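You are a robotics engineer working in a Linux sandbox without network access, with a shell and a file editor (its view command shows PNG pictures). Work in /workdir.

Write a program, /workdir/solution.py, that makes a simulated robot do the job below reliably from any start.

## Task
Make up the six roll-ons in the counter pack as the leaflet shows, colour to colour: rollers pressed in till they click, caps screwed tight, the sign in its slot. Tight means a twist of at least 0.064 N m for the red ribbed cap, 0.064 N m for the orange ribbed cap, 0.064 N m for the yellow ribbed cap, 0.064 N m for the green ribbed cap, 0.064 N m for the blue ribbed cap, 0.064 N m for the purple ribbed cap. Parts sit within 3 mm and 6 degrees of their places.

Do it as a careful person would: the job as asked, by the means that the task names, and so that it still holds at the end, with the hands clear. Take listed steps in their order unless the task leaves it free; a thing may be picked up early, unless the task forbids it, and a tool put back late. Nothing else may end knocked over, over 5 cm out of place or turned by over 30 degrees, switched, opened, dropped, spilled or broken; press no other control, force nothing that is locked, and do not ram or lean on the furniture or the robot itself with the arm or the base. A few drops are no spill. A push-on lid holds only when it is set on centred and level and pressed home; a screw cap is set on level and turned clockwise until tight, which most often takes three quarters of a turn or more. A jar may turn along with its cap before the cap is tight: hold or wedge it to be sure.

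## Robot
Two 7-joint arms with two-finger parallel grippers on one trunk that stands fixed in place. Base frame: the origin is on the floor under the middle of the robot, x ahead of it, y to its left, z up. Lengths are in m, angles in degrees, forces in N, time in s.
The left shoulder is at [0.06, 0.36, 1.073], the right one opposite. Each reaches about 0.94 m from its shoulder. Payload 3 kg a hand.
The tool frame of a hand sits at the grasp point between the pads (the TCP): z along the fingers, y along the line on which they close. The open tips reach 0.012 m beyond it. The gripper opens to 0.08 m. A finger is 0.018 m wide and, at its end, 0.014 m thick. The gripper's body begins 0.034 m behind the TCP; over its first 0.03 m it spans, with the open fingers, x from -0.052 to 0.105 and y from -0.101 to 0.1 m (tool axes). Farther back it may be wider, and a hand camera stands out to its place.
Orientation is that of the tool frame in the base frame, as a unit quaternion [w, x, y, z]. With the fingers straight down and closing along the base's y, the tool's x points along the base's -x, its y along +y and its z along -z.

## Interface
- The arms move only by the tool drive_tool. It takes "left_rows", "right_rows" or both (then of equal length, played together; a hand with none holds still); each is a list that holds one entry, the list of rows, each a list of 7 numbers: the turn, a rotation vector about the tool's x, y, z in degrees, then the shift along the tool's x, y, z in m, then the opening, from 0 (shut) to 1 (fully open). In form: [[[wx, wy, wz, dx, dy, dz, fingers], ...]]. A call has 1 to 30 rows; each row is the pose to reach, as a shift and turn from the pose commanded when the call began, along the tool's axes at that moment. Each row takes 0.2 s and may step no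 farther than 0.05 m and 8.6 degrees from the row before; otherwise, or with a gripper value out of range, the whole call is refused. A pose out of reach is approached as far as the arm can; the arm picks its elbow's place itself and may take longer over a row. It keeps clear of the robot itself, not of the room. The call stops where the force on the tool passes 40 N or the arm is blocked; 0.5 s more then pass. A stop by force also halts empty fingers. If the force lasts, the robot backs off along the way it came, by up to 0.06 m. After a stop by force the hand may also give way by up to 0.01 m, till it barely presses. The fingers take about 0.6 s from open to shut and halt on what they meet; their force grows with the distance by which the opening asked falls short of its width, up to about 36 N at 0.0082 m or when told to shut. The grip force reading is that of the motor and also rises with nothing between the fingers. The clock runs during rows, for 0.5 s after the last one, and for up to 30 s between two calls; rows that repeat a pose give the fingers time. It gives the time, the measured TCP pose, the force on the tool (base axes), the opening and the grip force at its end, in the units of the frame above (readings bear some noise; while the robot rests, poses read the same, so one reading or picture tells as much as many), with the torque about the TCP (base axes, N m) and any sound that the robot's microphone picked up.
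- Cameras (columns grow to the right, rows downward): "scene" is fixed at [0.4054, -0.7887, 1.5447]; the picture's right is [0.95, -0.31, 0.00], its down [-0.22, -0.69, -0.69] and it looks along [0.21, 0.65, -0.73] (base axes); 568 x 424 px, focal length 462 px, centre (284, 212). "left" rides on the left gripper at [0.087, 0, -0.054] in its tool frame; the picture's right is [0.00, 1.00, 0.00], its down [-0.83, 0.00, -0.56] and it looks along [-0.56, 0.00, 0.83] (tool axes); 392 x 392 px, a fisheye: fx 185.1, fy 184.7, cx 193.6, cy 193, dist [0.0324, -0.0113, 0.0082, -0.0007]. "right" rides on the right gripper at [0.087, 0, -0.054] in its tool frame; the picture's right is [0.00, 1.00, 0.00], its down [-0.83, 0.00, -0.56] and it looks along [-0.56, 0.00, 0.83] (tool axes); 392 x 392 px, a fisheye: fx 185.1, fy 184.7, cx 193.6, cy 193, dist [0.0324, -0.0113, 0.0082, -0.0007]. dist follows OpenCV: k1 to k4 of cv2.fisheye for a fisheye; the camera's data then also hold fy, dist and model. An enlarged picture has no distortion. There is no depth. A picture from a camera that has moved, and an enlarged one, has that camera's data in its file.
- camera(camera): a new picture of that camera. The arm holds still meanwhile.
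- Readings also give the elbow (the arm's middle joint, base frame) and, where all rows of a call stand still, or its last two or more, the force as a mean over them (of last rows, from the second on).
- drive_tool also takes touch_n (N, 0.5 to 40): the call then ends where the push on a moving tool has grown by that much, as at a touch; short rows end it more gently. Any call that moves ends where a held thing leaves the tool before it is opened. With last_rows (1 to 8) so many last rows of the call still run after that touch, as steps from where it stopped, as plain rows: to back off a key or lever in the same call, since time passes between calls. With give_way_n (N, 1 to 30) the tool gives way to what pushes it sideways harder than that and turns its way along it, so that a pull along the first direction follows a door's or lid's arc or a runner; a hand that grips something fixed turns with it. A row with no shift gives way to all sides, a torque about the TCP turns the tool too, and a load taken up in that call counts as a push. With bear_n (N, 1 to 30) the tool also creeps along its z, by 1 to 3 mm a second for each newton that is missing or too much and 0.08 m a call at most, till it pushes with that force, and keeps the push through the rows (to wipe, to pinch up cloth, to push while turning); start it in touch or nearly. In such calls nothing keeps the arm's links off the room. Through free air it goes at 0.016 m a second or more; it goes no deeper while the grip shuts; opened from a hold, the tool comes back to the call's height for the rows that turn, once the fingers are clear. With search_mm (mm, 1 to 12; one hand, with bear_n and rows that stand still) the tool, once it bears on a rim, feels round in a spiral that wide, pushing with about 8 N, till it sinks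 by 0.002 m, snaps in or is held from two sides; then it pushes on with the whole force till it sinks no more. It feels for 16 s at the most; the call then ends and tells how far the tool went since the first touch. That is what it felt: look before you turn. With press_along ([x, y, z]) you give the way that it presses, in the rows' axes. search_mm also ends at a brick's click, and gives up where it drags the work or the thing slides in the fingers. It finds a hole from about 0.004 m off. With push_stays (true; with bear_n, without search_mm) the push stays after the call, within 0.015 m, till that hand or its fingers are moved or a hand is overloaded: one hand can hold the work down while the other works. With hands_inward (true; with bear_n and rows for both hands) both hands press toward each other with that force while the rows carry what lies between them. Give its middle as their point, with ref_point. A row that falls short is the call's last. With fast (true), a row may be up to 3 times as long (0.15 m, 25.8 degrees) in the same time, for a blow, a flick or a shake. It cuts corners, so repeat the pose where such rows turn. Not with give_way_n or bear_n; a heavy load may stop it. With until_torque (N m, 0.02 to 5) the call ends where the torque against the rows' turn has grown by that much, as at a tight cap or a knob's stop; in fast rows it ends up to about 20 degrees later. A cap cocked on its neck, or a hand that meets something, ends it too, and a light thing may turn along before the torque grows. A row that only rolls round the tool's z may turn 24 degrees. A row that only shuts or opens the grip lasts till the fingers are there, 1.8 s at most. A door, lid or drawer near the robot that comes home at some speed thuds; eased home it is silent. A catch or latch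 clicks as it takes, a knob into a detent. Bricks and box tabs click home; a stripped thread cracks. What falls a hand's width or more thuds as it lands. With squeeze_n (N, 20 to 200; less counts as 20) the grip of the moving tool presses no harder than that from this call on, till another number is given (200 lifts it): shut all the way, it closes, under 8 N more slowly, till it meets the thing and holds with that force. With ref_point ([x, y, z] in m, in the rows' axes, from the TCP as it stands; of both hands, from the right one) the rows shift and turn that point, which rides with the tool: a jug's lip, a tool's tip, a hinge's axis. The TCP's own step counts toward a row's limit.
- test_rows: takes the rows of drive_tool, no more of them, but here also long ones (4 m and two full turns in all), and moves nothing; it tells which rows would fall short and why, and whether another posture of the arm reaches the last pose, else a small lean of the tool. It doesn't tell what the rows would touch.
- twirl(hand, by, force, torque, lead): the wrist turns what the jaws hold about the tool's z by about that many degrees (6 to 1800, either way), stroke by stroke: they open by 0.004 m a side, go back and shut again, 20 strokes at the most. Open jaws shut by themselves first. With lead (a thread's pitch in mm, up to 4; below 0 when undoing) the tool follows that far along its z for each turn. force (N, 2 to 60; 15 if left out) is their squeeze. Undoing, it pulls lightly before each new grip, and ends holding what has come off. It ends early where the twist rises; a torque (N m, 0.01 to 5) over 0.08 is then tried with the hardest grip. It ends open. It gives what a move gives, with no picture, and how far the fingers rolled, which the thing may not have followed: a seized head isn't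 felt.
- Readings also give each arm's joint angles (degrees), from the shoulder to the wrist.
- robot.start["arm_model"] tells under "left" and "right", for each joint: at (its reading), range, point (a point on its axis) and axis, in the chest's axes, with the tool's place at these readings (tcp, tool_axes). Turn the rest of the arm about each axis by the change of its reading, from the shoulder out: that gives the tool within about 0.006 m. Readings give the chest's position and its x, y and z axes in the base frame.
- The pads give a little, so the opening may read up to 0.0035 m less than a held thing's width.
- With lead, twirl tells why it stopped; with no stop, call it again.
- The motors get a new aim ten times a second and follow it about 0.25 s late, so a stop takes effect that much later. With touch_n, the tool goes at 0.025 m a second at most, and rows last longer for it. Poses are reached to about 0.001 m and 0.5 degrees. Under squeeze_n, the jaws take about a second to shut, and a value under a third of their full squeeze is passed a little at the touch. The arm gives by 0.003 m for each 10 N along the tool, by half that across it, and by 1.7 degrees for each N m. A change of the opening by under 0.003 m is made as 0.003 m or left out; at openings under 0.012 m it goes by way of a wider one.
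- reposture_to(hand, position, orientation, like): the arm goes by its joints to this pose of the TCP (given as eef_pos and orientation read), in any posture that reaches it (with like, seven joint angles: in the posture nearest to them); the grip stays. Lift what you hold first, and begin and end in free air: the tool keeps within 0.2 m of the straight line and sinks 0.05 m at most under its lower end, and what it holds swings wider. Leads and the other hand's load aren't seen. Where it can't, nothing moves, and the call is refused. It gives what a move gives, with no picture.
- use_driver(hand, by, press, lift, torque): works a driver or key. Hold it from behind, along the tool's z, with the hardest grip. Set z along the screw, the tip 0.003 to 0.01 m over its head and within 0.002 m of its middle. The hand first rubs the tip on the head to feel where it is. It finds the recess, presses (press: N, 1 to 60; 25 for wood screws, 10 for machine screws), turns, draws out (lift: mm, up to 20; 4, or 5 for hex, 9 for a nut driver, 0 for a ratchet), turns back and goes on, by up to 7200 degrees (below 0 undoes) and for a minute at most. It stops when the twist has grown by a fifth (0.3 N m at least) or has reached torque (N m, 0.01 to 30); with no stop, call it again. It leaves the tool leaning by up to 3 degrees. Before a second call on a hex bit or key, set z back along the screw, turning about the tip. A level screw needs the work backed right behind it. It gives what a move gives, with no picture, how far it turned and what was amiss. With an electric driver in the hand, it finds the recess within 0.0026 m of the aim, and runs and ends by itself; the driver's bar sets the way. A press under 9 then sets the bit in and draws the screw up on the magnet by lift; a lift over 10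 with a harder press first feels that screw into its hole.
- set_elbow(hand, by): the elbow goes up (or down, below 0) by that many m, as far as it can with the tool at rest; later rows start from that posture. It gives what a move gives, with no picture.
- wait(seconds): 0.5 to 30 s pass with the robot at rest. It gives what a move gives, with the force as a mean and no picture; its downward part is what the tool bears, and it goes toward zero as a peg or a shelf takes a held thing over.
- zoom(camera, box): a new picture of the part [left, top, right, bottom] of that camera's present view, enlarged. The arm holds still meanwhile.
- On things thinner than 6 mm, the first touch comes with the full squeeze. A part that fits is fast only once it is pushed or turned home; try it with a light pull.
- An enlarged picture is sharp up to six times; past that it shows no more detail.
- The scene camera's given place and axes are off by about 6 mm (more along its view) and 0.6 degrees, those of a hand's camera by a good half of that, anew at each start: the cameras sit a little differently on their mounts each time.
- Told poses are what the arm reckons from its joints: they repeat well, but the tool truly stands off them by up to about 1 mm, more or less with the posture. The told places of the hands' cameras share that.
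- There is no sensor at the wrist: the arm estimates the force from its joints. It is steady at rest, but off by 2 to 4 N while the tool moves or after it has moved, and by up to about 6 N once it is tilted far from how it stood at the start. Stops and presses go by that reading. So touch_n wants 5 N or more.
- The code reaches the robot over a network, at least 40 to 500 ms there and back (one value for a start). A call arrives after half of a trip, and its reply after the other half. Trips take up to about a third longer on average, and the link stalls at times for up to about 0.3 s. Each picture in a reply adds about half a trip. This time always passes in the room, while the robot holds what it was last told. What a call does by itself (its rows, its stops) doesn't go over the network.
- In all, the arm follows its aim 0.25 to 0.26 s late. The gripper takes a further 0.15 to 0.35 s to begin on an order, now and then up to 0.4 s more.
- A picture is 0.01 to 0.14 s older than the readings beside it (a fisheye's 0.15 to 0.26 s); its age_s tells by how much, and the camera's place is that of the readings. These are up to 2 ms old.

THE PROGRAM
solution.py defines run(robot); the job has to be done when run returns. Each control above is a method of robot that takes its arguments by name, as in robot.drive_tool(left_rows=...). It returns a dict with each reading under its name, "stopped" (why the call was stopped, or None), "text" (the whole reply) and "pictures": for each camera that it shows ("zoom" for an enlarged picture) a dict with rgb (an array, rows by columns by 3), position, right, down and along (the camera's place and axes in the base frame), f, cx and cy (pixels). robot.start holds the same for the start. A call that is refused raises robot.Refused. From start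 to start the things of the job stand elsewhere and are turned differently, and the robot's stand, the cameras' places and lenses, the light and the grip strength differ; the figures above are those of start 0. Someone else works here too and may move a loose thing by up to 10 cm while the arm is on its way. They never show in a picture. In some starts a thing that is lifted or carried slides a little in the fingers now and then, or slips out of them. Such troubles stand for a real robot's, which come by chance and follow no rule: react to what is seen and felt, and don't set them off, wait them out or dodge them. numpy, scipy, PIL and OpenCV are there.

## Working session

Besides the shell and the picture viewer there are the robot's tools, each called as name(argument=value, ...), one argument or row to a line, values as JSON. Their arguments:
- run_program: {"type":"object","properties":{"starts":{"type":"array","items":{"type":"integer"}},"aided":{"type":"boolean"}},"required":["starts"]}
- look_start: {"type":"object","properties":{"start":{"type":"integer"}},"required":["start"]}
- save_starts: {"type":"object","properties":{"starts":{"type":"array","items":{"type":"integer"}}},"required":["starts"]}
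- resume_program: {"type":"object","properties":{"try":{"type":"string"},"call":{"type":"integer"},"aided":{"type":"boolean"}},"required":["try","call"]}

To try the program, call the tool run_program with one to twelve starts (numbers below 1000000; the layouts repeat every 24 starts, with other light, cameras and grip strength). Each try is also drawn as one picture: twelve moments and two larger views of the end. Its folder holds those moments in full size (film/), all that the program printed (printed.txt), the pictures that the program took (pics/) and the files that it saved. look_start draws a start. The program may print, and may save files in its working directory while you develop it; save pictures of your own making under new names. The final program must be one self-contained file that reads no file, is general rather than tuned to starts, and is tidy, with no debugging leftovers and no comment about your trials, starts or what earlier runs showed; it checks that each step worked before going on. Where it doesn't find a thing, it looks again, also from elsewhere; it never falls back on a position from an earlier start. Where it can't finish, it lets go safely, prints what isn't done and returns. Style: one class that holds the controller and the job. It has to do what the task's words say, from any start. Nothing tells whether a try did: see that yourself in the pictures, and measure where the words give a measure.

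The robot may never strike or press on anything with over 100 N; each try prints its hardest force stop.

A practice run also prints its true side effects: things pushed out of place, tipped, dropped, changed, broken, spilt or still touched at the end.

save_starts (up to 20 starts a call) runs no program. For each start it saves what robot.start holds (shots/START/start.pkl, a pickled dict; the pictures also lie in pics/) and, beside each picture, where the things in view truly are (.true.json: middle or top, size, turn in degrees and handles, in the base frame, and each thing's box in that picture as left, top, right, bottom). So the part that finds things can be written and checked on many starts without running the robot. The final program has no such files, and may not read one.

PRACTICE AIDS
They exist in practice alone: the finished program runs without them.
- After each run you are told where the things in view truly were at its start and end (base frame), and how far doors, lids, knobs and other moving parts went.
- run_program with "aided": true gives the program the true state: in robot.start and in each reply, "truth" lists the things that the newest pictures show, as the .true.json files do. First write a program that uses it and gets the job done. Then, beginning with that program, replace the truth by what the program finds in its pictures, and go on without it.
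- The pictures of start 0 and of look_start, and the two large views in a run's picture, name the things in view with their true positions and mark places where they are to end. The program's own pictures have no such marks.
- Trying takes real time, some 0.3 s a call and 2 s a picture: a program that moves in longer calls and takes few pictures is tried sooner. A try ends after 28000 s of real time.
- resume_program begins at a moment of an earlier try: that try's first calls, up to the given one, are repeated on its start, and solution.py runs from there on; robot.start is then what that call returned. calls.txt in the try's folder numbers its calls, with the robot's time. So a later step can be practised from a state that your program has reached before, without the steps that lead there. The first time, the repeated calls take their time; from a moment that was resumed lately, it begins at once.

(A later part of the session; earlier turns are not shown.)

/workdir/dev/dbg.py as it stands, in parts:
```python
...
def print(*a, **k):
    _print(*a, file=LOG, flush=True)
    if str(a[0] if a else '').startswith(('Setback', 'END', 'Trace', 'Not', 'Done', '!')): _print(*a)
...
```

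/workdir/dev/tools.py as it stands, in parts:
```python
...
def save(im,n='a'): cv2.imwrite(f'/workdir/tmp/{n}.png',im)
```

View /workdir/tmp/end.png

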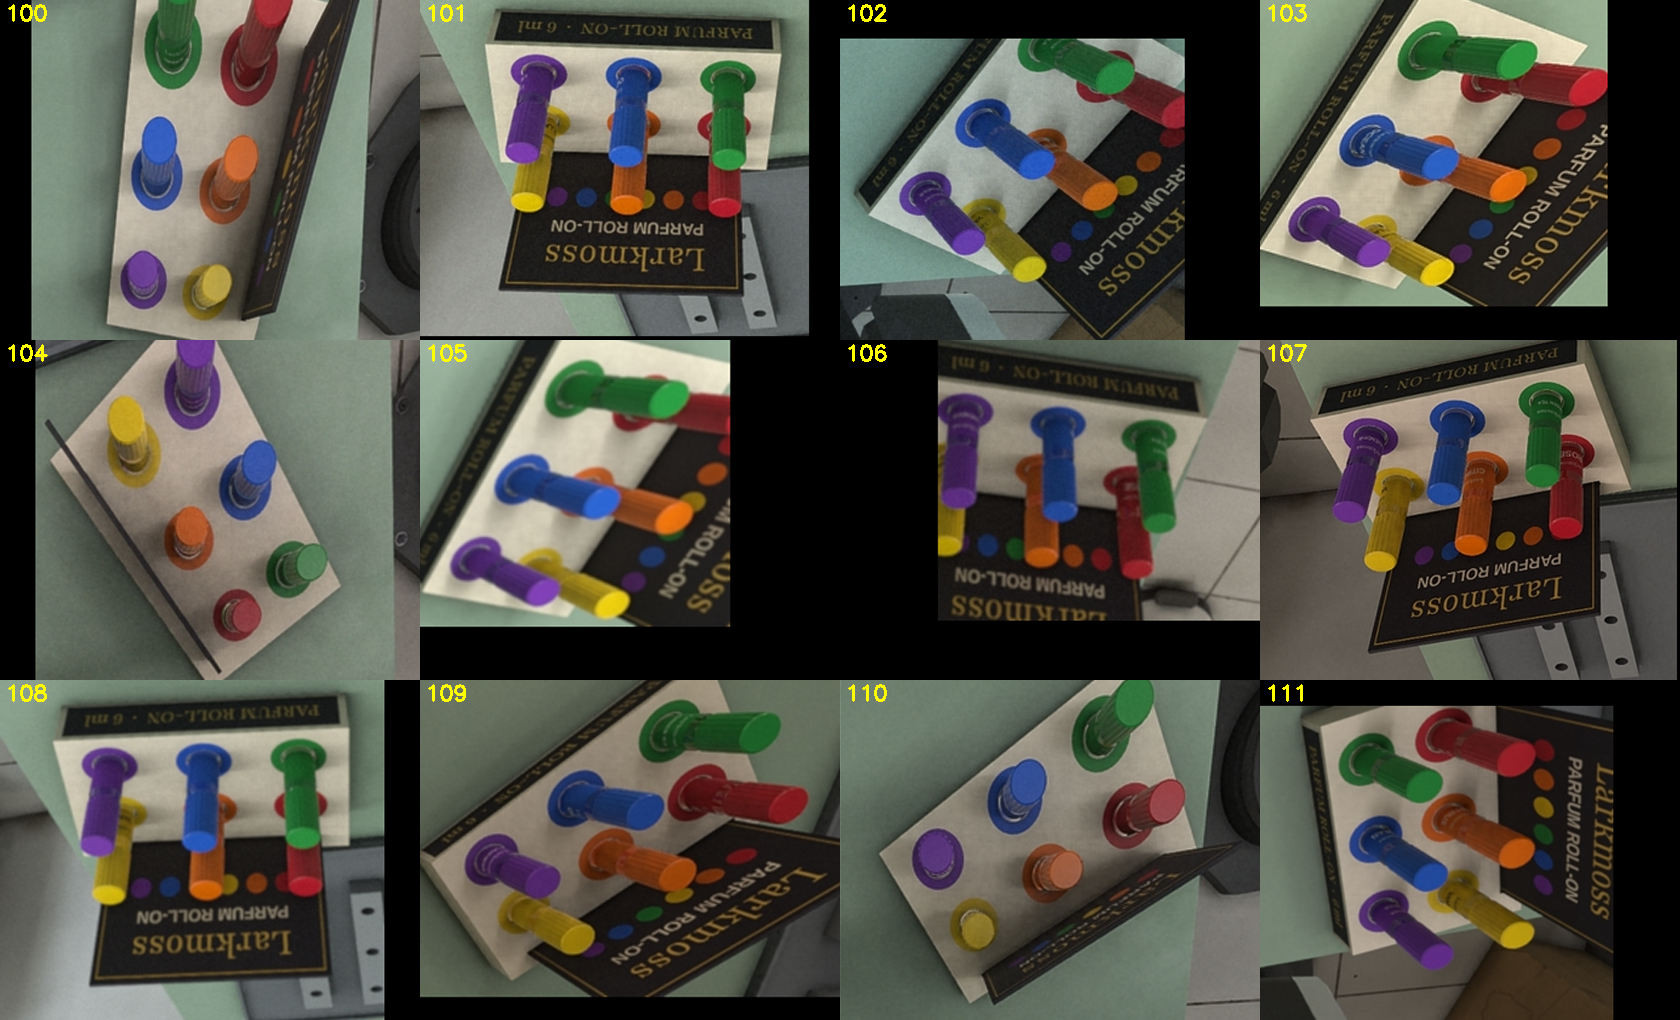

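```bash
cd /workdir && cat > dev/err054.py <<'EOF'
import numpy as np
D={ # start: pack start, pack end (x,y,yaw), sign end (x,y,yaw), roll-ons red..purple (x,y)
100:((.79,.04),(.635,.028,69),(.59,.045,69),[(.6,-.024),(.622,.033),(.644,.091),(.647,-.042),(.669,.016),(.691,.074)]),
101:((.648,.12),(.639,.061,168),(.63,.015,168),[(.697,.034),(.637,.047),(.576,.06),(.708,.083),(.647,.096),(.587,.109)]),
102:((.814,.097),(.699,.048,149),(.673,.004,149),[(.745,.004),(.691,.036),(.639,.068),(.77,.047),(.717,.079),(.664,.111)]),
103:((.731,.076),(.664,.035,-18),(.679,.081,-18),[(.609,.068),(.668,.048),(.727,.028),(.593,.02),(.652,.001),(.711,-.019)]),
104:((.726,.095),(.656,.072,-67),(.701,.092,-66),[(.645,.135),(.669,.078),(.694,.022),(.599,.115),(.623,.058),(.648,.001)]),
105:((.79,.166),(.683,.069,-13),(.694,.118,-13),[(.625,.096),(.686,.083),(.746,.07),(.614,.048),(.675,.034),(.735,.021)]),
106:((.825,.099),(.673,.014,-2),(.676,.065,-2),[(.612,.031),(.674,.028),(.736,.025),(.609,-.019),(.672,-.022),(.734,-.024)]),
107:((.689,.195),(.624,.097,-174),(.629,.05,-174),[(.687,.09),(.625,.084),(.564,.077),(.682,.139),(.62,.133),(.559,.127)]),
108:((.768,.141),(.641,.075,168),(.631,.028,168),[(.699,.048),(.638,.062),(.577,.074),(.709,.097),(.649,.111),(.588,.124)]),
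109:((.652,-.034),(.656,-.032,-53),(.696,-.003,-53),[(.63,.026),(.667,-.024),(.704,-.074),(.59,-.005),(.627,-.054),(.664,-.104)]),
110:((.661,.105),(.637,.1,23),(.618,.145,23),[(.575,.088),(.632,.113),(.688,.137),(.595,.043),(.651,.067),(.708,.091)]),
111:((.783,.155),(.681,.039,-173),(.687,-.01,-173),[(.744,.032),(.682,.025),(.621,.018),(.738,.082),(.677,.075),(.615,.068)])}
H=np.array([[x,y] for y in (14,-36) for x in (-62,0,62)])
def report(D):
  for s,(p0,p,g,b) in D.items():
    a=np.radians(p[2]); R=np.array([[np.cos(a),-np.sin(a)],[np.sin(a),np.cos(a)]])
    e=np.linalg.norm((np.array(b)-p[:2])@R*1e3-H,axis=1); es=(np.array(g[:2])-p[:2])@R*1e3-[0,49]
    print(s,'roll-ons max %.1f mm; sign %.1f mm %d deg; pack moved %.0f mm'%(e.max(),np.linalg.norm(es),g[2]-p[2],1e3*np.linalg.norm(np.subtract(p0,p[:2]))))
if __name__=='__main__': report(D)
EOF
python3 dev/err054.py; python3 -c "
from PIL import Image
a=Image.open('start0/pics/000_scene.png').convert('RGB'); b=Image.open('runs/054_start106/film.png').convert('RGB').crop((40,600,600,1000))
o=Image.new('RGB',(1700,640)); o.paste(a.resize((852,636),Image.BICUBIC),(0,0)); o.paste(b.resize((840,600),Image.BICUBIC),(856,0)); o.save('tmp/a.png')"
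```

```text
100 roll-ons max 1.0 mm; sign 0.9 mm 0 deg; pack moved 155 mm
101 roll-ons max 1.2 mm; sign 2.3 mm 0 deg; pack moved 60 mm
102 roll-ons max 0.8 mm; sign 2.1 mm 0 deg; pack moved 125 mm
103 roll-ons max 1.2 mm; sign 0.6 mm 0 deg; pack moved 79 mm
104 roll-ons max 1.8 mm; sign 0.9 mm 1 deg; pack moved 74 mm
105 roll-ons max 1.4 mm; sign 1.3 mm 0 deg; pack moved 144 mm
106 roll-ons max 1.1 mm; sign 2.4 mm 0 deg; pack moved 174 mm
107 roll-ons max 1.0 mm; sign 1.7 mm 0 deg; pack moved 118 mm
108 roll-ons max 0.9 mm; sign 0.9 mm 0 deg; pack moved 143 mm
109 roll-ons max 1.0 mm; sign 1.0 mm 0 deg; pack moved 4 mm
110 roll-ons max 1.1 mm; sign 0.2 mm 0 deg; pack moved 25 mm
111 roll-ons max 0.8 mm; sign 0.4 mm 0 deg; pack moved 154 mm
```

View /workdir/tmp/a.png

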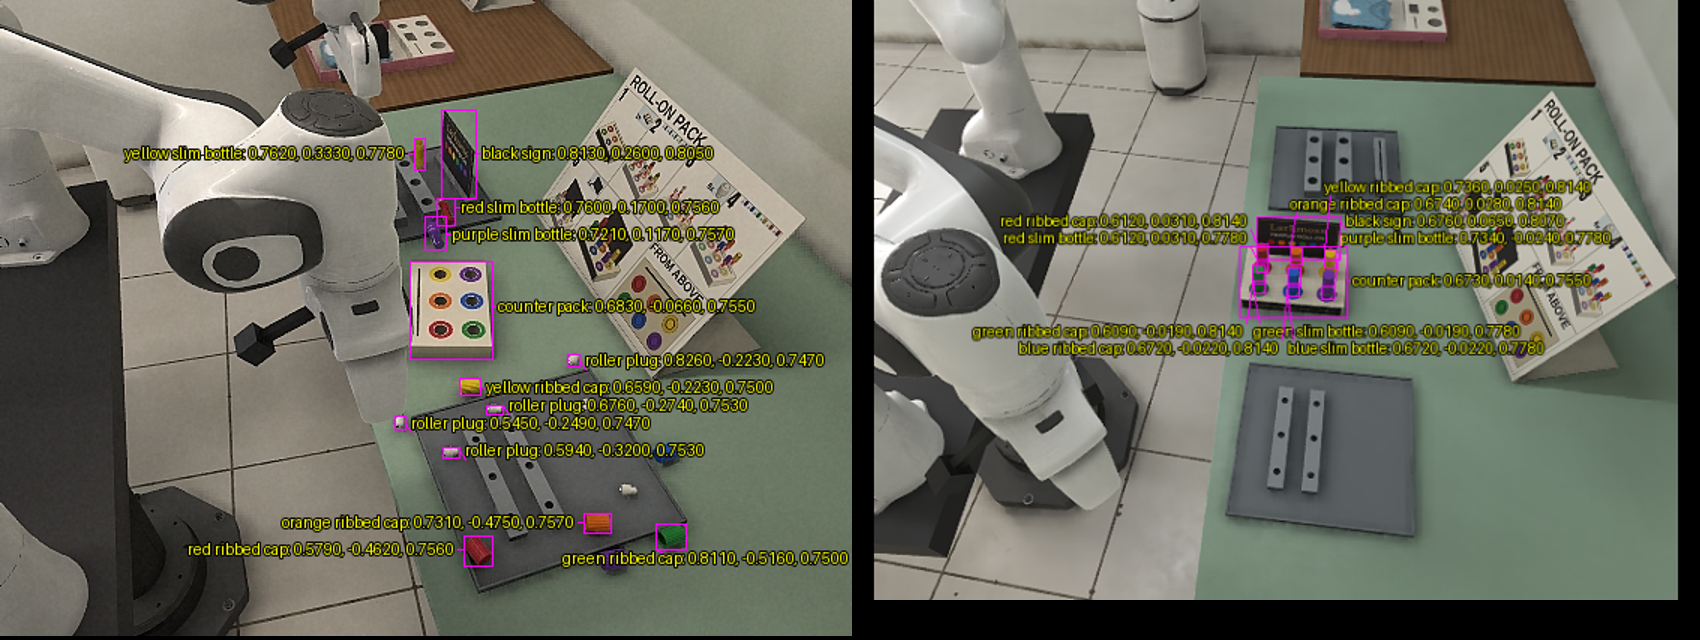

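```bash
cd /workdir && cmp solution.py tmp/solution_054.py && cmp solution.py runs/054_start100/solution.py && echo "unchanged"
```

```text
unchanged
```

run_program(
  starts=[112,113,114,115,116,117,118,119,120,121,122,123],
)

```text
start 112: the program ran to its end; ended at 3612 s after 1755 calls; force stops 0; side effects: none; picture: runs/055_start112/film.png
truly, at the start (base frame, m): counter pack middle [0.673, 0.116, 0.755], turned -93.0 degrees; red slim bottle middle [0.749, 0.421, 0.778], turned 1.0 degrees; orange slim bottle middle [0.547, 0.319, 0.772], turned 99.0 degrees; yellow slim bottle middle [0.608, 0.497, 0.766], turned -35.0 degrees; green slim bottle middle [0.681, 0.338, 0.778], turned 5.0 degrees; blue slim bottle middle [0.701, 0.257, 0.75], turned -6.0 degrees; purple slim bottle middle [0.716, 0.579, 0.757], turned -17.0 degrees; black sign middle [0.801, 0.435, 0.805], turned -90.0 degrees; roller plug middle [0.548, -0.21, 0.747], turned -133.0 degrees; red ribbed cap middle [0.774, -0.32, 0.75], turned 162.0 degrees; roller plug middle [0.86, -0.093, 0.747], turned 146.0 degrees; orange ribbed cap middle [0.583, -0.17, 0.757], turned 7.0 degrees; roller plug middle [0.763, -0.202, 0.753], turned 109.0 degrees; yellow ribbed cap middle [0.785, -0.271, 0.757], turned 62.0 degrees; roller plug middle [0.81, -0.109, 0.753], turned 82.0 degrees; green ribbed cap middle [0.556, -0.031, 0.75], turned -131.0 degrees
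truly, at the end (base frame, m): counter pack middle [0.615, 0.097, 0.755], turned -93.0 degrees; red slim bottle middle [0.632, 0.158, 0.778], turned -134.0 degrees; orange slim bottle middle [0.628, 0.097, 0.778], turned 33.0 degrees; yellow slim bottle middle [0.625, 0.035, 0.778], turned 180.0 degrees; green slim bottle middle [0.582, 0.161, 0.778], turned -147.0 degrees; blue slim bottle middle [0.578, 0.099, 0.778], turned -95.0 degrees; purple slim bottle middle [0.575, 0.037, 0.778], turned -149.0 degrees; black sign middle [0.664, 0.094, 0.807], turned -93.0 degrees; roller plug middle [0.582, 0.161, 0.813], turned 6.0 degrees; red ribbed cap middle [0.632, 0.158, 0.814], turned -4.0 degrees; orange ribbed cap middle [0.628, 0.097, 0.814], turned -35.0 degrees; roller plug middle [0.628, 0.097, 0.813], turned -44.0 degrees; yellow ribbed cap middle [0.625, 0.035, 0.814], turned -15.0 degrees; roller plug middle [0.575, 0.037, 0.813], turned -13.0 degrees; green ribbed cap middle [0.582, 0.161, 0.814], turned -59.0 degrees; roller plug middle [0.625, 0.035, 0.813], turned -2.0 degrees
Setback: the plug slipped out of the fingers.
Done.

start 113: the program ran to its end; ended at 3774 s after 1969 calls; force stops 0; side effects: none; picture: runs/055_start113/film.png
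truly, at the start (base frame, m): counter pack middle [0.781, 0.227, 0.755], turned -176.0 degrees; red slim bottle middle [0.746, 0.56, 0.778], turned -83.0 degrees; orange slim bottle middle [0.573, 0.356, 0.782], turned -67.0 degrees; yellow slim bottle middle [0.682, 0.63, 0.772], turned 172.0 degrees; green slim bottle middle [0.766, 0.374, 0.778], turned 10.0 degrees; blue slim bottle middle [0.588, 0.464, 0.778], turned -174.0 degrees; purple slim bottle middle [0.75, 0.519, 0.778], turned 175.0 degrees; black sign middle [0.801, 0.485, 0.805], turned -90.0 degrees; roller plug middle [0.656, -0.089, 0.753], turned 74.0 degrees; red ribbed cap middle [0.712, 0.006, 0.756], turned 167.0 degrees; roller plug middle [0.694, -0.243, 0.747], turned -4.0 degrees; orange ribbed cap middle [0.6, -0.223, 0.756], turned -91.0 degrees; roller plug middle [0.587, -0.07, 0.753], turned -14.0 degrees; yellow ribbed cap middle [0.857, -0.208, 0.75], turned -60.0 degrees; roller plug middle [0.606, -0.133, 0.753], turned -4.0 degrees; green ribbed cap middle [0.659, 0.001, 0.757], turned 136.0 degrees
truly, at the end (base frame, m): counter pack middle [0.632, 0.118, 0.755], turned -176.0 degrees; red slim bottle middle [0.695, 0.108, 0.778], turned 170.0 degrees; orange slim bottle middle [0.633, 0.105, 0.778], turned -60.0 degrees; yellow slim bottle middle [0.571, 0.1, 0.778], turned 127.0 degrees; green slim bottle middle [0.691, 0.158, 0.778], turned 36.0 degrees; blue slim bottle middle [0.63, 0.154, 0.778], turned -122.0 degrees; purple slim bottle middle [0.568, 0.15, 0.778], turned 128.0 degrees; black sign middle [0.636, 0.068, 0.807], turned -176.0 degrees; roller plug middle [0.695, 0.108, 0.813], turned 9.0 degrees; red ribbed cap middle [0.695, 0.108, 0.814],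 turned -179.0 degrees; roller plug middle [0.633, 0.105, 0.813], turned 0.0 degrees; orange ribbed cap middle [0.633, 0.105, 0.814], turned 55.0 degrees; roller plug middle [0.571, 0.1, 0.813], turned -13.0 degrees; yellow ribbed cap middle [0.571, 0.1, 0.814], turned 51.0 degrees; roller plug middle [0.691, 0.158, 0.813], turned -34.0 degrees; green ribbed cap middle [0.691, 0.158, 0.814], turned 149.0 degrees
Setback: the cap slipped out of the fingers.
Setback: the right hand did not get there (stopped in row 3 (right hand): the held thing left the tool; the commanded pose is now the measured one).
Setback: the cap slipped out of the fingers.
Done.

start 114: the program ran to its end; ended at 3595 s after 1885 calls; force stops 0; side effects: none; picture: runs/055_start114/film.png
truly, at the start (base frame, m): counter pack middle [0.762, 0.035, 0.755], turned 22.0 degrees; red slim bottle middle [0.647, 0.302, 0.778], turned 116.0 degrees; orange slim bottle middle [0.635, 0.192, 0.772], turned -84.0 degrees; yellow slim bottle middle [0.826, 0.417, 0.756], turned 0.0 degrees; green slim bottle middle [0.829, 0.166, 0.75], turned 178.0 degrees; blue slim bottle middle [0.907, 0.237, 0.772], turned 108.0 degrees; purple slim bottle middle [0.749, 0.5, 0.75], turned 1.0 degrees; black sign middle [0.851, 0.335, 0.805], turned -90.0 degrees; roller plug middle [0.833, -0.299, 0.753], turned -178.0 degrees; red ribbed cap middle [0.846, -0.174, 0.757], turned -96.0 degrees; roller plug middle [0.799, -0.325, 0.753], turned -40.0 degrees; orange ribbed cap middle [0.838, -0.264, 0.757], turned 32.0 degrees; roller plug middle [0.638, -0.196, 0.753], turned -126.0 degrees; yellow ribbed cap middle [0.801, -0.375, 0.757], turned 76.0 degrees; roller plug middle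 [0.716, -0.423, 0.747], turned -15.0 degrees; green ribbed cap middle [0.637, -0.259, 0.757], turned -151.0 degrees
truly, at the end (base frame, m): counter pack middle [0.687, 0.043, 0.755], turned 17.0 degrees; red slim bottle middle [0.623, 0.038, 0.778], turned -49.0 degrees; orange slim bottle middle [0.683, 0.057, 0.778], turned 127.0 degrees; yellow slim bottle middle [0.743, 0.075, 0.778], turned 110.0 degrees; green slim bottle middle [0.638, -0.01, 0.778], turned 149.0 degrees; blue slim bottle middle [0.697, 0.009, 0.778], turned 53.0 degrees; purple slim bottle middle [0.757, 0.026, 0.778], turned -9.0 degrees; black sign middle [0.673, 0.09, 0.807], turned 17.0 degrees; red ribbed cap middle [0.623, 0.038, 0.814], turned -43.0 degrees; roller plug middle [0.697, 0.009, 0.813], turned 9.0 degrees; orange ribbed cap middle [0.683, 0.057, 0.814], turned 17.0 degrees; roller plug middle [0.757, 0.026, 0.813], turned -13.0 degrees; yellow ribbed cap middle [0.743, 0.075, 0.814], turned -159.0 degrees; roller plug middle [0.623, 0.038, 0.813], turned 50.0 degrees; green ribbed cap middle [0.638, -0.01, 0.814], turned 12.0 degrees; roller plug middle [0.638, -0.01, 0.813], turned 31.0 degrees
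Done.

start 115: the program ran to its end; ended at 3471 s after 1875 calls; force stops 0; side effects: none; picture: runs/055_start115/film.png
truly, at the start (base frame, m): counter pack middle [0.754, 0.124, 0.755], turned -58.0 degrees; red slim bottle middle [0.613, 0.296, 0.782], turned -81.0 degrees; orange slim bottle middle [0.592, 0.578, 0.75], turned -170.0 degrees; yellow slim bottle middle [0.646, 0.383, 0.778], turned -118.0 degrees; green slim bottle middle [0.657, 0.591, 0.75], turned 10.0 degrees; blue slim bottle middle [0.626, 0.472, 0.778], turned 40.0 degrees; purple slim bottle middle [0.639, 0.428, 0.778], turned -38.0 degrees; black sign middle [0.826, 0.444, 0.805], turned -80.0 degrees; roller plug middle [0.725, 0.012, 0.747], turned 87.0 degrees; red ribbed cap middle [0.816, 0.029, 0.751], turned 68.0 degrees; roller plug middle [0.739, -0.325, 0.747], turned 73.0 degrees; orange ribbed cap middle [0.593, -0.208, 0.757], turned -107.0 degrees; roller plug middle [0.545, -0.228, 0.747], turned -143.0 degrees; yellow ribbed cap middle [0.804, -0.277, 0.757], turned 169.0 degrees; roller plug middle [0.555, -0.011, 0.747], turned 23.0 degrees; green ribbed cap middle [0.719, -0.268, 0.757], turned -174.0 degrees
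truly, at the end (base frame, m): counter pack middle [0.664, 0.124, 0.755], turned -57.0 degrees; red slim bottle middle [0.643, 0.184, 0.778], turned -54.0 degrees; orange slim bottle middle [0.676, 0.132, 0.778], turned 160.0 degrees; yellow slim bottle middle [0.71, 0.079, 0.778], turned 89.0 degrees; green slim bottle middle [0.6, 0.157, 0.778], turned 149.0 degrees; blue slim bottle middle [0.634, 0.104, 0.778], turned -164.0 degrees; purple slim bottle middle [0.668, 0.053, 0.778], turned 134.0 degrees; black sign middle [0.705, 0.15, 0.807], turned -57.0 degrees; roller plug middle [0.634, 0.104, 0.813], turned -178.0 degrees; red ribbed cap middle [0.643, 0.184, 0.814], turned 29.0 degrees; roller plug middle [0.676, 0.132, 0.813], turned 40.0 degrees; orange ribbed cap middle [0.676, 0.132, 0.814], turned 24.0 degrees; roller plug middle [0.643, 0.184, 0.813], turned 112.0 degrees; yellow ribbed cap middle [0.71, 0.079, 0.814], turned -4.0 degrees; roller plug middle [0.668, 0.053, 0.813], turned -162.0 degrees; green ribbed cap middle [0.6, 0.157, 0.814], turned -4.0 degrees
Setback: the cap slipped out of the fingers.
Done.

start 116: the program ran to its end; ended at 4062 s after 1733 calls; force stops 0; side effects: none; picture: runs/055_start116/film.png
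truly, at the start (base frame, m): counter pack middle [0.732, 0.029, 0.755], turned -66.0 degrees; red slim bottle middle [0.582, 0.256, 0.778], turned 130.0 degrees; orange slim bottle middle [0.87, 0.292, 0.75], turned 91.0 degrees; yellow slim bottle middle [0.82, 0.381, 0.782], turned -104.0 degrees; green slim bottle middle [0.749, 0.285, 0.778], turned 93.0 degrees; blue slim bottle middle [0.693, 0.433, 0.778], turned -129.0 degrees; purple slim bottle middle [0.594, 0.193, 0.782], turned 131.0 degrees; black sign middle [0.78, 0.322, 0.805], turned -90.0 degrees; roller plug middle [0.7, -0.508, 0.747], turned -162.0 degrees; red ribbed cap middle [0.771, -0.225, 0.757], turned -80.0 degrees; roller plug middle [0.545, -0.285, 0.747], turned 142.0 degrees; orange ribbed cap middle [0.806, -0.42, 0.757], turned 73.0 degrees; roller plug middle [0.707, -0.221, 0.753], turned -160.0 degrees; yellow ribbed cap middle [0.649, -0.423, 0.756], turned 147.0 degrees; roller plug middle [0.868, -0.335, 0.747], turned 41.0 degrees; green ribbed cap middle [0.724, -0.263, 0.757], turned 15.0 degrees
truly, at the end (base frame, m): counter pack middle [0.695, 0.04, 0.755], turned -65.0 degrees; red slim bottle middle [0.681, 0.102, 0.778], turned -9.0 degrees; orange slim bottle middle [0.708, 0.046, 0.778], turned -66.0 degrees; yellow slim bottle middle [0.734, -0.01, 0.778], turned 73.0 degrees; green slim bottle middle [0.636, 0.081, 0.778], turned 152.0 degrees; blue slim bottle middle [0.662, 0.025, 0.778], turned -144.0 degrees; purple slim bottle middle [0.688, -0.032, 0.778], turned -76.0 degrees; black sign middle [0.739, 0.06, 0.807], turned -65.0 degrees; roller plug middle [0.734, -0.01, 0.813], turned -93.0 degrees; red ribbed cap middle [0.681, 0.102, 0.814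], turned -66.0 degrees; roller plug middle [0.688, -0.032, 0.813], turned -3.0 degrees; orange ribbed cap middle [0.708, 0.046, 0.814], turned -39.0 degrees; roller plug middle [0.662, 0.025, 0.813], turned -5.0 degrees; yellow ribbed cap middle [0.734, -0.01, 0.814], turned -11.0 degrees; roller plug middle [0.636, 0.081, 0.813], turned 169.0 degrees; green ribbed cap middle [0.636, 0.081, 0.814], turned 19.0 degrees
Setback: the left hand did not settle.
Done.

start 117: the program ran to its end; ended at 3872 s after 1736 calls; force stops 1, the hardest at 40 N; side effects: none; picture: runs/055_start117/film.png
truly, at the start (base frame, m): counter pack middle [0.685, 0.074, 0.755], turned -161.0 degrees; red slim bottle middle [0.687, 0.361, 0.778], turned 13.0 degrees; orange slim bottle middle [0.762, 0.353, 0.778], turned 3.0 degrees; yellow slim bottle middle [0.79, 0.221, 0.778], turned -29.0 degrees; green slim bottle middle [0.611, 0.409, 0.778], turned 104.0 degrees; blue slim bottle middle [0.546, 0.32, 0.772], turned 49.0 degrees; purple slim bottle middle [0.682, 0.482, 0.772], turned 177.0 degrees; black sign middle [0.801, 0.335, 0.805], turned -90.0 degrees; roller plug middle [0.821, -0.27, 0.753], turned -151.0 degrees; red ribbed cap middle [0.811, -0.329, 0.757], turned -130.0 degrees; roller plug middle [0.772, -0.38, 0.753], turned 158.0 degrees; orange ribbed cap middle [0.58, -0.375, 0.757], turned -172.0 degrees; roller plug middle [0.786, -0.198, 0.753], turned -156.0 degrees; yellow ribbed cap middle [0.776, -0.124, 0.75], turned 13.0 degrees; roller plug middle [0.594, -0.329, 0.753], turned 81.0 degrees; green ribbed cap middle [0.824, -0.381, 0.757], turned 179.0 degrees
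truly, at the end (base frame, m): counter pack middle [0.639, 0.035, 0.755], turned -162.0 degrees; red slim bottle middle [0.703, 0.041, 0.778], turned -104.0 degrees; orange slim bottle middle [0.643, 0.022, 0.778], turned 69.0 degrees; yellow slim bottle middle [0.585, 0.002, 0.778], turned -23.0 degrees; green slim bottle middle [0.687, 0.088, 0.778], turned -47.0 degrees; blue slim bottle middle [0.628, 0.07, 0.778], turned -108.0 degrees; purple slim bottle middle [0.569, 0.05, 0.778], turned 38.0 degrees; black sign middle [0.655, -0.011, 0.807], turned -162.0 degrees; red ribbed cap middle [0.703, 0.041, 0.814], turned -132.0 degrees; roller plug middle [0.628, 0.07, 0.813], turned -10.0 degrees; orange ribbed cap middle [0.643, 0.022, 0.814], turned -46.0 degrees; yellow ribbed cap middle [0.585, 0.002, 0.814], turned -19.0 degrees; roller plug middle [0.703, 0.041, 0.813], turned 16.0 degrees; green ribbed cap middle [0.687, 0.088, 0.814], turned 4.0 degrees; roller plug middle [0.585, 0.002, 0.813], turned -9.0 degrees; blue ribbed cap middle [0.628, 0.07, 0.814], turned -132.0 degrees
Setback: the cap slipped out of the fingers.
Setback: the cap slipped out of the fingers.
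Done.

start 118: the program ran to its end; ended at 3490 s after 1818 calls; force stops 0; side effects: none; picture: runs/055_start118/film.png
truly, at the start (base frame, m): counter pack middle [0.722, 0.121, 0.755], turned 54.0 degrees; red slim bottle middle [0.871, 0.553, 0.75], turned -89.0 degrees; orange slim bottle middle [0.652, 0.313, 0.756], turned 55.0 degrees; yellow slim bottle middle [0.77, 0.427, 0.778], turned 162.0 degrees; green slim bottle middle [0.685, 0.575, 0.778], turned -97.0 degrees; blue slim bottle middle [0.587, 0.359, 0.778], turned -129.0 degrees; purple slim bottle middle [0.852, 0.292, 0.772], turned 83.0 degrees; black sign middle [0.799, 0.474, 0.805], turned -85.0 degrees; roller plug middle [0.589, -0.07, 0.753], turned -33.0 degrees; red ribbed cap middle [0.871, -0.057, 0.751], turned -4.0 degrees; roller plug middle [0.642, -0.035, 0.747], turned -179.0 degrees; orange ribbed cap middle [0.545, 0.027, 0.75], turned -88.0 degrees; roller plug middle [0.705, -0.334, 0.747], turned -70.0 degrees; yellow ribbed cap middle [0.651, -0.344, 0.751], turned -132.0 degrees; roller plug middle [0.782, -0.153, 0.753], turned -121.0 degrees; green ribbed cap middle [0.86, -0.173, 0.751], turned -20.0 degrees
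truly, at the end (base frame, m): counter pack middle [0.678, 0.124, 0.755], turned 45.0 degrees; red slim bottle middle [0.625, 0.09, 0.778], turned 102.0 degrees; orange slim bottle middle [0.669, 0.134, 0.778], turned 169.0 degrees; yellow slim bottle middle [0.711, 0.178, 0.778], turned -10.0 degrees; green slim bottle middle [0.66, 0.055, 0.778], turned 113.0 degrees; blue slim bottle middle [0.704, 0.099, 0.778], turned 87.0 degrees; purple slim bottle middle [0.748, 0.143, 0.778], turned 79.0 degrees; black sign middle [0.643, 0.159, 0.807], turned 45.0 degrees; roller plug middle [0.711, 0.178, 0.813], turned -146.0 degrees; red ribbed cap middle [0.625, 0.09, 0.814], turned -120.0 degrees; roller plug middle [0.668, 0.134, 0.813], turned 10.0 degrees; orange ribbed cap middle [0.668, 0.134, 0.814], turned -1.0 degrees; roller plug middle [0.625, 0.09, 0.813], turned 124.0 degrees; yellow ribbed cap middle [0.711, 0.178, 0.814], turned -151.0 degrees; green ribbed cap middle [0.66, 0.055, 0.814], turned -70.0 degrees; blue ribbed cap middle [0.704, 0.099, 0.814], turned 22.0 degrees
Done.

start 119: the program ran to its end; ended at 4756 s after 2730 calls; force stops 0; side effects: none; picture: runs/055_start119/film.png
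truly, at the start (base frame, m): counter pack middle [0.73, 0.037, 0.755], turned -2.0 degrees; red slim bottle middle [0.768, 0.367, 0.778], turned 143.0 degrees; orange slim bottle middle [0.884, 0.402, 0.75], turned -90.0 degrees; yellow slim bottle middle [0.776, 0.238, 0.772], turned 54.0 degrees; green slim bottle middle [0.769, 0.433, 0.778], turned 145.0 degrees; blue slim bottle middle [0.684, 0.445, 0.778], turned 111.0 degrees; purple slim bottle middle [0.593, 0.269, 0.778], turned 116.0 degrees; black sign middle [0.801, 0.385, 0.805], turned -90.0 degrees; roller plug middle [0.74, -0.08, 0.747], turned 1.0 degrees; red ribbed cap middle [0.794, -0.211, 0.757], turned -100.0 degrees; roller plug middle [0.798, -0.07, 0.747], turned -123.0 degrees; orange ribbed cap middle [0.542, -0.141, 0.75], turned -97.0 degrees; roller plug middle [0.609, -0.223, 0.753], turned -9.0 degrees; yellow ribbed cap middle [0.57, -0.066, 0.75], turned 44.0 degrees; roller plug middle [0.582, -0.286, 0.753], turned -62.0 degrees; green ribbed cap middle [0.829, -0.252, 0.757], turned 3.0 degrees
truly, at the end (base frame, m): counter pack middle [0.656, 0.033, 0.755], turned -3.0 degrees; red slim bottle middle [0.594, 0.05, 0.778], turned -176.0 degrees; orange slim bottle middle [0.656, 0.047, 0.778], turned 141.0 degrees; yellow slim bottle middle [0.719, 0.044, 0.778], turned -86.0 degrees; green slim bottle middle [0.592, 0.0, 0.778], turned -174.0 degrees; blue slim bottle middle [0.654, -0.003, 0.778], turned -32.0 degrees; purple slim bottle middle [0.716, -0.006, 0.778], turned 152.0 degrees; black sign middle [0.722, 0.326, 0.769], turned -81.0 degrees; roller plug middle [0.654, -0.003, 0.813], turned -49.0 degrees; red ribbed cap middle [0.594, 0.05, 0.814],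 turned -16.0 degrees; orange ribbed cap middle [0.656, 0.047, 0.814], turned 63.0 degrees; roller plug middle [0.594, 0.05, 0.813], turned -15.0 degrees; yellow ribbed cap middle [0.719, 0.044, 0.814], turned -16.0 degrees; roller plug middle [0.716, -0.006, 0.813], turned -15.0 degrees; green ribbed cap middle [0.592, 0.0, 0.814], turned 15.0 degrees; roller plug middle [0.719, 0.044, 0.813], turned 28.0 degrees
Setback: the sign slipped out of the fingers.
Setback: the sign was not found.
Setback: the sign was not found.
Setback: the sign was not found.
Setback: the sign was not found.
Setback: the sign was not found.
Setback: the sign was not found.
Setback: the sign was not found.
Setback: the sign was not found.
Setback: the sign was not found.
Setback: the sign was not found.
Setback: the sign was not found.
Setback: the sign was not found.
Setback: the sign was not found.
Setback: the sign was not found.
Setback: the sign was not found.
Setback: the sign was not found.
Setback: the sign was not found.
Not done: sign.

start 120: the program ran to its end; ended at 3345 s after 1728 calls; force stops 0; side effects: none; picture: runs/055_start120/film.png
truly, at the start (base frame, m): counter pack middle [0.683, -0.067, 0.755], turned 71.0 degrees; red slim bottle middle [0.76, 0.17, 0.756], turned 178.0 degrees; orange slim bottle middle [0.611, 0.29, 0.778], turned -165.0 degrees; yellow slim bottle middle [0.762, 0.332, 0.778], turned 135.0 degrees; green slim bottle middle [0.608, 0.369, 0.778], turned 92.0 degrees; blue slim bottle middle [0.546, 0.139, 0.772], turned 137.0 degrees; purple slim bottle middle [0.721, 0.117, 0.757], turned -21.0 degrees; black sign middle [0.813, 0.259, 0.805], turned -89.0 degrees; roller plug middle [0.594, -0.321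, 0.753], turned 84.0 degrees; red ribbed cap middle [0.579, -0.463, 0.756], turned -164.0 degrees; roller plug middle [0.826, -0.223, 0.747], turned 122.0 degrees; orange ribbed cap middle [0.731, -0.475, 0.757], turned -111.0 degrees; roller plug middle [0.545, -0.249, 0.747], turned 64.0 degrees; yellow ribbed cap middle [0.659, -0.223, 0.75], turned 170.0 degrees; roller plug middle [0.676, -0.274, 0.753], turned -108.0 degrees; green ribbed cap middle [0.811, -0.517, 0.75], turned 95.0 degrees
truly, at the end (base frame, m): counter pack middle [0.655, -0.052, 0.755], turned 72.0 degrees; red slim bottle middle [0.623, -0.107, 0.778], turned -87.0 degrees; orange slim bottle middle [0.642, -0.048, 0.778], turned -140.0 degrees; yellow slim bottle middle [0.662, 0.011, 0.778], turned -10.0 degrees; green slim bottle middle [0.67, -0.123, 0.778], turned -112.0 degrees; blue slim bottle middle [0.689, -0.063, 0.778], turned -14.0 degrees; purple slim bottle middle [0.709, -0.004, 0.778], turned -115.0 degrees; black sign middle [0.609, -0.037, 0.807], turned 72.0 degrees; roller plug middle [0.642, -0.048, 0.813], turned -70.0 degrees; red ribbed cap middle [0.623, -0.107, 0.814], turned 7.0 degrees; roller plug middle [0.662, 0.011, 0.813], turned 129.0 degrees; orange ribbed cap middle [0.642, -0.048, 0.814], turned -165.0 degrees; roller plug middle [0.689, -0.063, 0.813], turned -62.0 degrees; yellow ribbed cap middle [0.662, 0.011, 0.814], turned 17.0 degrees; roller plug middle [0.709, -0.004, 0.813], turned -8.0 degrees; green ribbed cap middle [0.67, -0.123, 0.814], turned 9.0 degrees
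Done.

start 121: the program ran to its end; ended at 4070 s after 2109 calls; force stops 0; side effects: none; picture: runs/055_start121/film.png
truly, at the start (base frame, m): counter pack middle [0.8, 0.139, 0.755], turned 72.0 degrees; red slim bottle middle [0.913, 0.488, 0.772], turned 129.0 degrees; orange slim bottle middle [0.596, 0.434, 0.772], turned -155.0 degrees; yellow slim bottle middle [0.626, 0.351, 0.756], turned 2.0 degrees; green slim bottle middle [0.655, 0.413, 0.778], turned 123.0 degrees; blue slim bottle middle [0.739, 0.335, 0.778], turned 81.0 degrees; purple slim bottle middle [0.659, 0.374, 0.778], turned -56.0 degrees; black sign middle [0.851, 0.435, 0.805], turned -90.0 degrees; roller plug middle [0.83, -0.224, 0.753], turned 71.0 degrees; red ribbed cap middle [0.586, -0.045, 0.75], turned -110.0 degrees; roller plug middle [0.678, -0.29, 0.753], turned 4.0 degrees; orange ribbed cap middle [0.805, -0.084, 0.757], turned -175.0 degrees; roller plug middle [0.693, -0.075, 0.753], turned 91.0 degrees; yellow ribbed cap middle [0.764, -0.213, 0.757], turned 180.0 degrees; green ribbed cap middle [0.762, -0.324, 0.75], turned -58.0 degrees; roller plug middle [0.63, -0.194, 0.753], turned 49.0 degrees
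truly, at the end (base frame, m): counter pack middle [0.66, 0.113, 0.755], turned 71.0 degrees; red slim bottle middle [0.626, 0.059, 0.778], turned 152.0 degrees; orange slim bottle middle [0.647, 0.118, 0.778], turned -139.0 degrees; yellow slim bottle middle [0.668, 0.176, 0.778], turned 19.0 degrees; green slim bottle middle [0.674, 0.043, 0.778], turned 48.0 degrees; blue slim bottle middle [0.694, 0.101, 0.778], turned -65.0 degrees; purple slim bottle middle [0.715, 0.159, 0.778], turned -70.0 degrees; black sign middle [0.613, 0.13, 0.807], turned 71.0 degrees; red ribbed cap middle [0.626, 0.059, 0.814], turned 54.0 degrees; roller plug middle [0.626, 0.059, 0.813], turned 48.0 degrees; orange ribbed cap middle [0.647, 0.118, 0.814], turned -28.0 degrees; roller plug middle [0.694, 0.101, 0.813], turned 151.0 degrees; yellow ribbed cap middle [0.668, 0.176, 0.814], turned -31.0 degrees; green ribbed cap middle [0.674, 0.043, 0.814], turned 18.0 degrees; roller plug middle [0.715, 0.159, 0.813], turned 2.0 degrees; blue ribbed cap middle [0.694, 0.101, 0.814], turned 145.0 degrees
Setback: the bottle does not go in.
Setback: the cap slipped out of the fingers.
Done.

start 122: the program ran to its end; ended at 3499 s after 1846 calls; force stops 1, the hardest at 40 N; side effects: none; picture: runs/055_start122/film.png
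truly, at the start (base frame, m): counter pack middle [0.72, 0.092, 0.755], turned -76.0 degrees; red slim bottle middle [0.589, 0.484, 0.778], turned -121.0 degrees; orange slim bottle middle [0.62, 0.289, 0.778], turned 27.0 degrees; yellow slim bottle middle [0.771, 0.531, 0.756], turned 103.0 degrees; green slim bottle middle [0.624, 0.358, 0.778], turned -88.0 degrees; blue slim bottle middle [0.767, 0.337, 0.778], turned 40.0 degrees; purple slim bottle middle [0.61, 0.334, 0.765], turned -25.0 degrees; black sign middle [0.788, 0.433, 0.805], turned -78.0 degrees; roller plug middle [0.802, -0.264, 0.753], turned 101.0 degrees; red ribbed cap middle [0.725, -0.197, 0.757], turned 12.0 degrees; roller plug middle [0.607, -0.386, 0.747], turned -172.0 degrees; orange ribbed cap middle [0.679, -0.333, 0.757], turned -146.0 degrees; roller plug middle [0.825, -0.321, 0.753], turned -178.0 degrees; yellow ribbed cap middle [0.923, -0.165, 0.75], turned -150.0 degrees; roller plug middle [0.595, -0.127, 0.753], turned -177.0 degrees; green ribbed cap middle [0.545, -0.244, 0.75], turned -126.0 degrees
truly, at the end (base frame, m): counter pack middle [0.678, 0.043, 0.755], turned -75.0 degrees; red slim bottle middle [0.675, 0.106, 0.778], turned -62.0 degrees; orange slim bottle middle [0.691, 0.046, 0.778], turned -118.0 degrees; yellow slim bottle middle [0.707, -0.014, 0.778], turned 111.0 degrees; green slim bottle middle [0.627, 0.094, 0.778], turned 108.0 degrees; blue slim bottle middle [0.643, 0.034, 0.778], turned 62.0 degrees; purple slim bottle middle [0.659, -0.026, 0.778], turned 167.0 degrees; black sign middle [0.727, 0.056, 0.807], turned -75.0 degrees; roller plug middle [0.707, -0.014, 0.813], turned -4.0 degrees; red ribbed cap middle [0.675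, 0.106, 0.814], turned -125.0 degrees; roller plug middle [0.659, -0.026, 0.813], turned -165.0 degrees; orange ribbed cap middle [0.691, 0.046, 0.814], turned 81.0 degrees; roller plug middle [0.675, 0.106, 0.813], turned -140.0 degrees; yellow ribbed cap middle [0.707, -0.014, 0.814], turned -13.0 degrees; roller plug middle [0.627, 0.094, 0.813], turned 10.0 degrees; green ribbed cap middle [0.627, 0.094, 0.814], turned -38.0 degrees
Done.

start 123: the program ran to its end; ended at 3663 s after 1861 calls; force stops 0; side effects: none; picture: runs/055_start123/film.png
truly, at the start (base frame, m): counter pack middle [0.729, 0.082, 0.755], turned -102.0 degrees; red slim bottle middle [0.804, 0.493, 0.778], turned -17.0 degrees; orange slim bottle middle [0.834, 0.337, 0.778], turned 11.0 degrees; yellow slim bottle middle [0.867, 0.417, 0.778], turned 45.0 degrees; green slim bottle middle [0.833, 0.553, 0.756], turned -84.0 degrees; blue slim bottle middle [0.717, 0.249, 0.772], turned 171.0 degrees; purple slim bottle middle [0.766, 0.3, 0.782], turned 27.0 degrees; black sign middle [0.841, 0.436, 0.805], turned -84.0 degrees; roller plug middle [0.602, -0.258, 0.747], turned -52.0 degrees; red ribbed cap middle [0.927, -0.361, 0.75], turned -5.0 degrees; roller plug middle [0.753, -0.114, 0.753], turned -138.0 degrees; orange ribbed cap middle [0.79, -0.206, 0.757], turned -102.0 degrees; roller plug middle [0.665, -0.315, 0.753], turned 12.0 degrees; yellow ribbed cap middle [0.719, -0.065, 0.75], turned 34.0 degrees; roller plug middle [0.819, -0.124, 0.753], turned -79.0 degrees; green ribbed cap middle [0.651, -0.135, 0.757], turned -151.0 degrees
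truly, at the end (base frame, m): counter pack middle [0.647, 0.057, 0.755], turned -102.0 degrees; red slim bottle middle [0.674, 0.115, 0.778], turned 147.0 degrees; orange slim bottle middle [0.66, 0.054, 0.778], turned 166.0 degrees; yellow slim bottle middle [0.647, -0.006, 0.778], turned 34.0 degrees; green slim bottle middle [0.625, 0.126, 0.778], turned -73.0 degrees; blue slim bottle middle [0.611, 0.065, 0.778], turned 23.0 degrees; purple slim bottle middle [0.598, 0.005, 0.778], turned 172.0 degrees; black sign middle [0.696, 0.047, 0.807], turned -102.0 degrees; roller plug middle [0.625, 0.126, 0.813], turned -4.0 degrees; red ribbed cap middle [0.674, 0.115, 0.814], turned 24.0 degrees; roller plug middle [0.611, 0.065, 0.813], turned -164.0 degrees; orange ribbed cap middle [0.66, 0.054, 0.814], turned 20.0 degrees; roller plug middle [0.674, 0.115, 0.813], turned -22.0 degrees; yellow ribbed cap middle [0.647, -0.006, 0.814], turned -45.0 degrees; roller plug middle [0.598, 0.005, 0.813], turned 9.0 degrees; green ribbed cap middle [0.625, 0.126, 0.814], turned -6.0 degrees
Done.
```

```bash
cd /workdir
export OMP_NUM_THREADS=1 OPENBLAS_NUM_THREADS=1
python3 dev/end_sheet.py 055 112:.615,.097,-93 113:.632,.118,-176 114:.687,.043,17 115:.664,.124,-57 116:.695,.04,-65 117:.639,.035,-162 118:.678,.124,45 119:.656,.033,-3 120:.655,-.052,72 121:.66,.113,71 122:.678,.043,-75 123:.647,.057,-102
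awk '{print $1,$2,$4}' runs/055_start119/calls.txt | awk 'BEGIN{p=""} {if($3==p){n++} else {if(p!="")print s,t,p,n; s=$1;t=$2;p=$3;n=1}} END{print s,t,p,n}' | awk '$1>1540 && $1<1720'
```

```text
1541 3231.3 zoom 1
1542 3233.8 drive_tool 4
1546 3240.2 zoom 1
1547 3243.0 drive_tool 15
1562 3277.8 zoom 1
1563 3279.3 drive_tool 4
1567 3292.7 reposture_to 1
1568 3294.1 drive_tool 2
1570 3300.8 zoom 1
1571 3303.2 drive_tool 6
1577 3314.9 zoom 1
1578 3316.1 drive_tool 3
1581 3320.1 zoom 1
1582 3322.6 drive_tool 15
1597 3352.7 zoom 1
1598 3359.4 drive_tool 10
1608 3382.0 zoom 1
1609 3388.8 drive_tool 10
1619 3410.3 zoom 1
1620 3411.5 drive_tool 17
1637 3450.3 zoom 1
1638 3451.4 drive_tool 5
1643 3463.9 zoom 1
1644 3469.3 drive_tool 1
1645 3469.5 zoom 1
1646 3472.7 drive_tool 15
1661 3501.4 zoom 6
1667 3507.3 drive_tool 1
1668 3507.4 zoom 6
1674 3515.6 drive_tool 2
1676 3519.1 zoom 6
1682 3525.4 drive_tool 1
1683 3525.6 zoom 6
1689 3529.6 drive_tool 1
1690 3531.7 reposture_to 1
1691 3535.6 drive_tool 1
1692 3535.8 zoom 6
1698 3542.5 drive_tool 1
1699 3542.7 zoom 6
1705 3550.8 drive_tool 2
1707 3554.3 zoom 6
1713 3560.6 drive_tool 1
1714 3560.8 zoom 6
```

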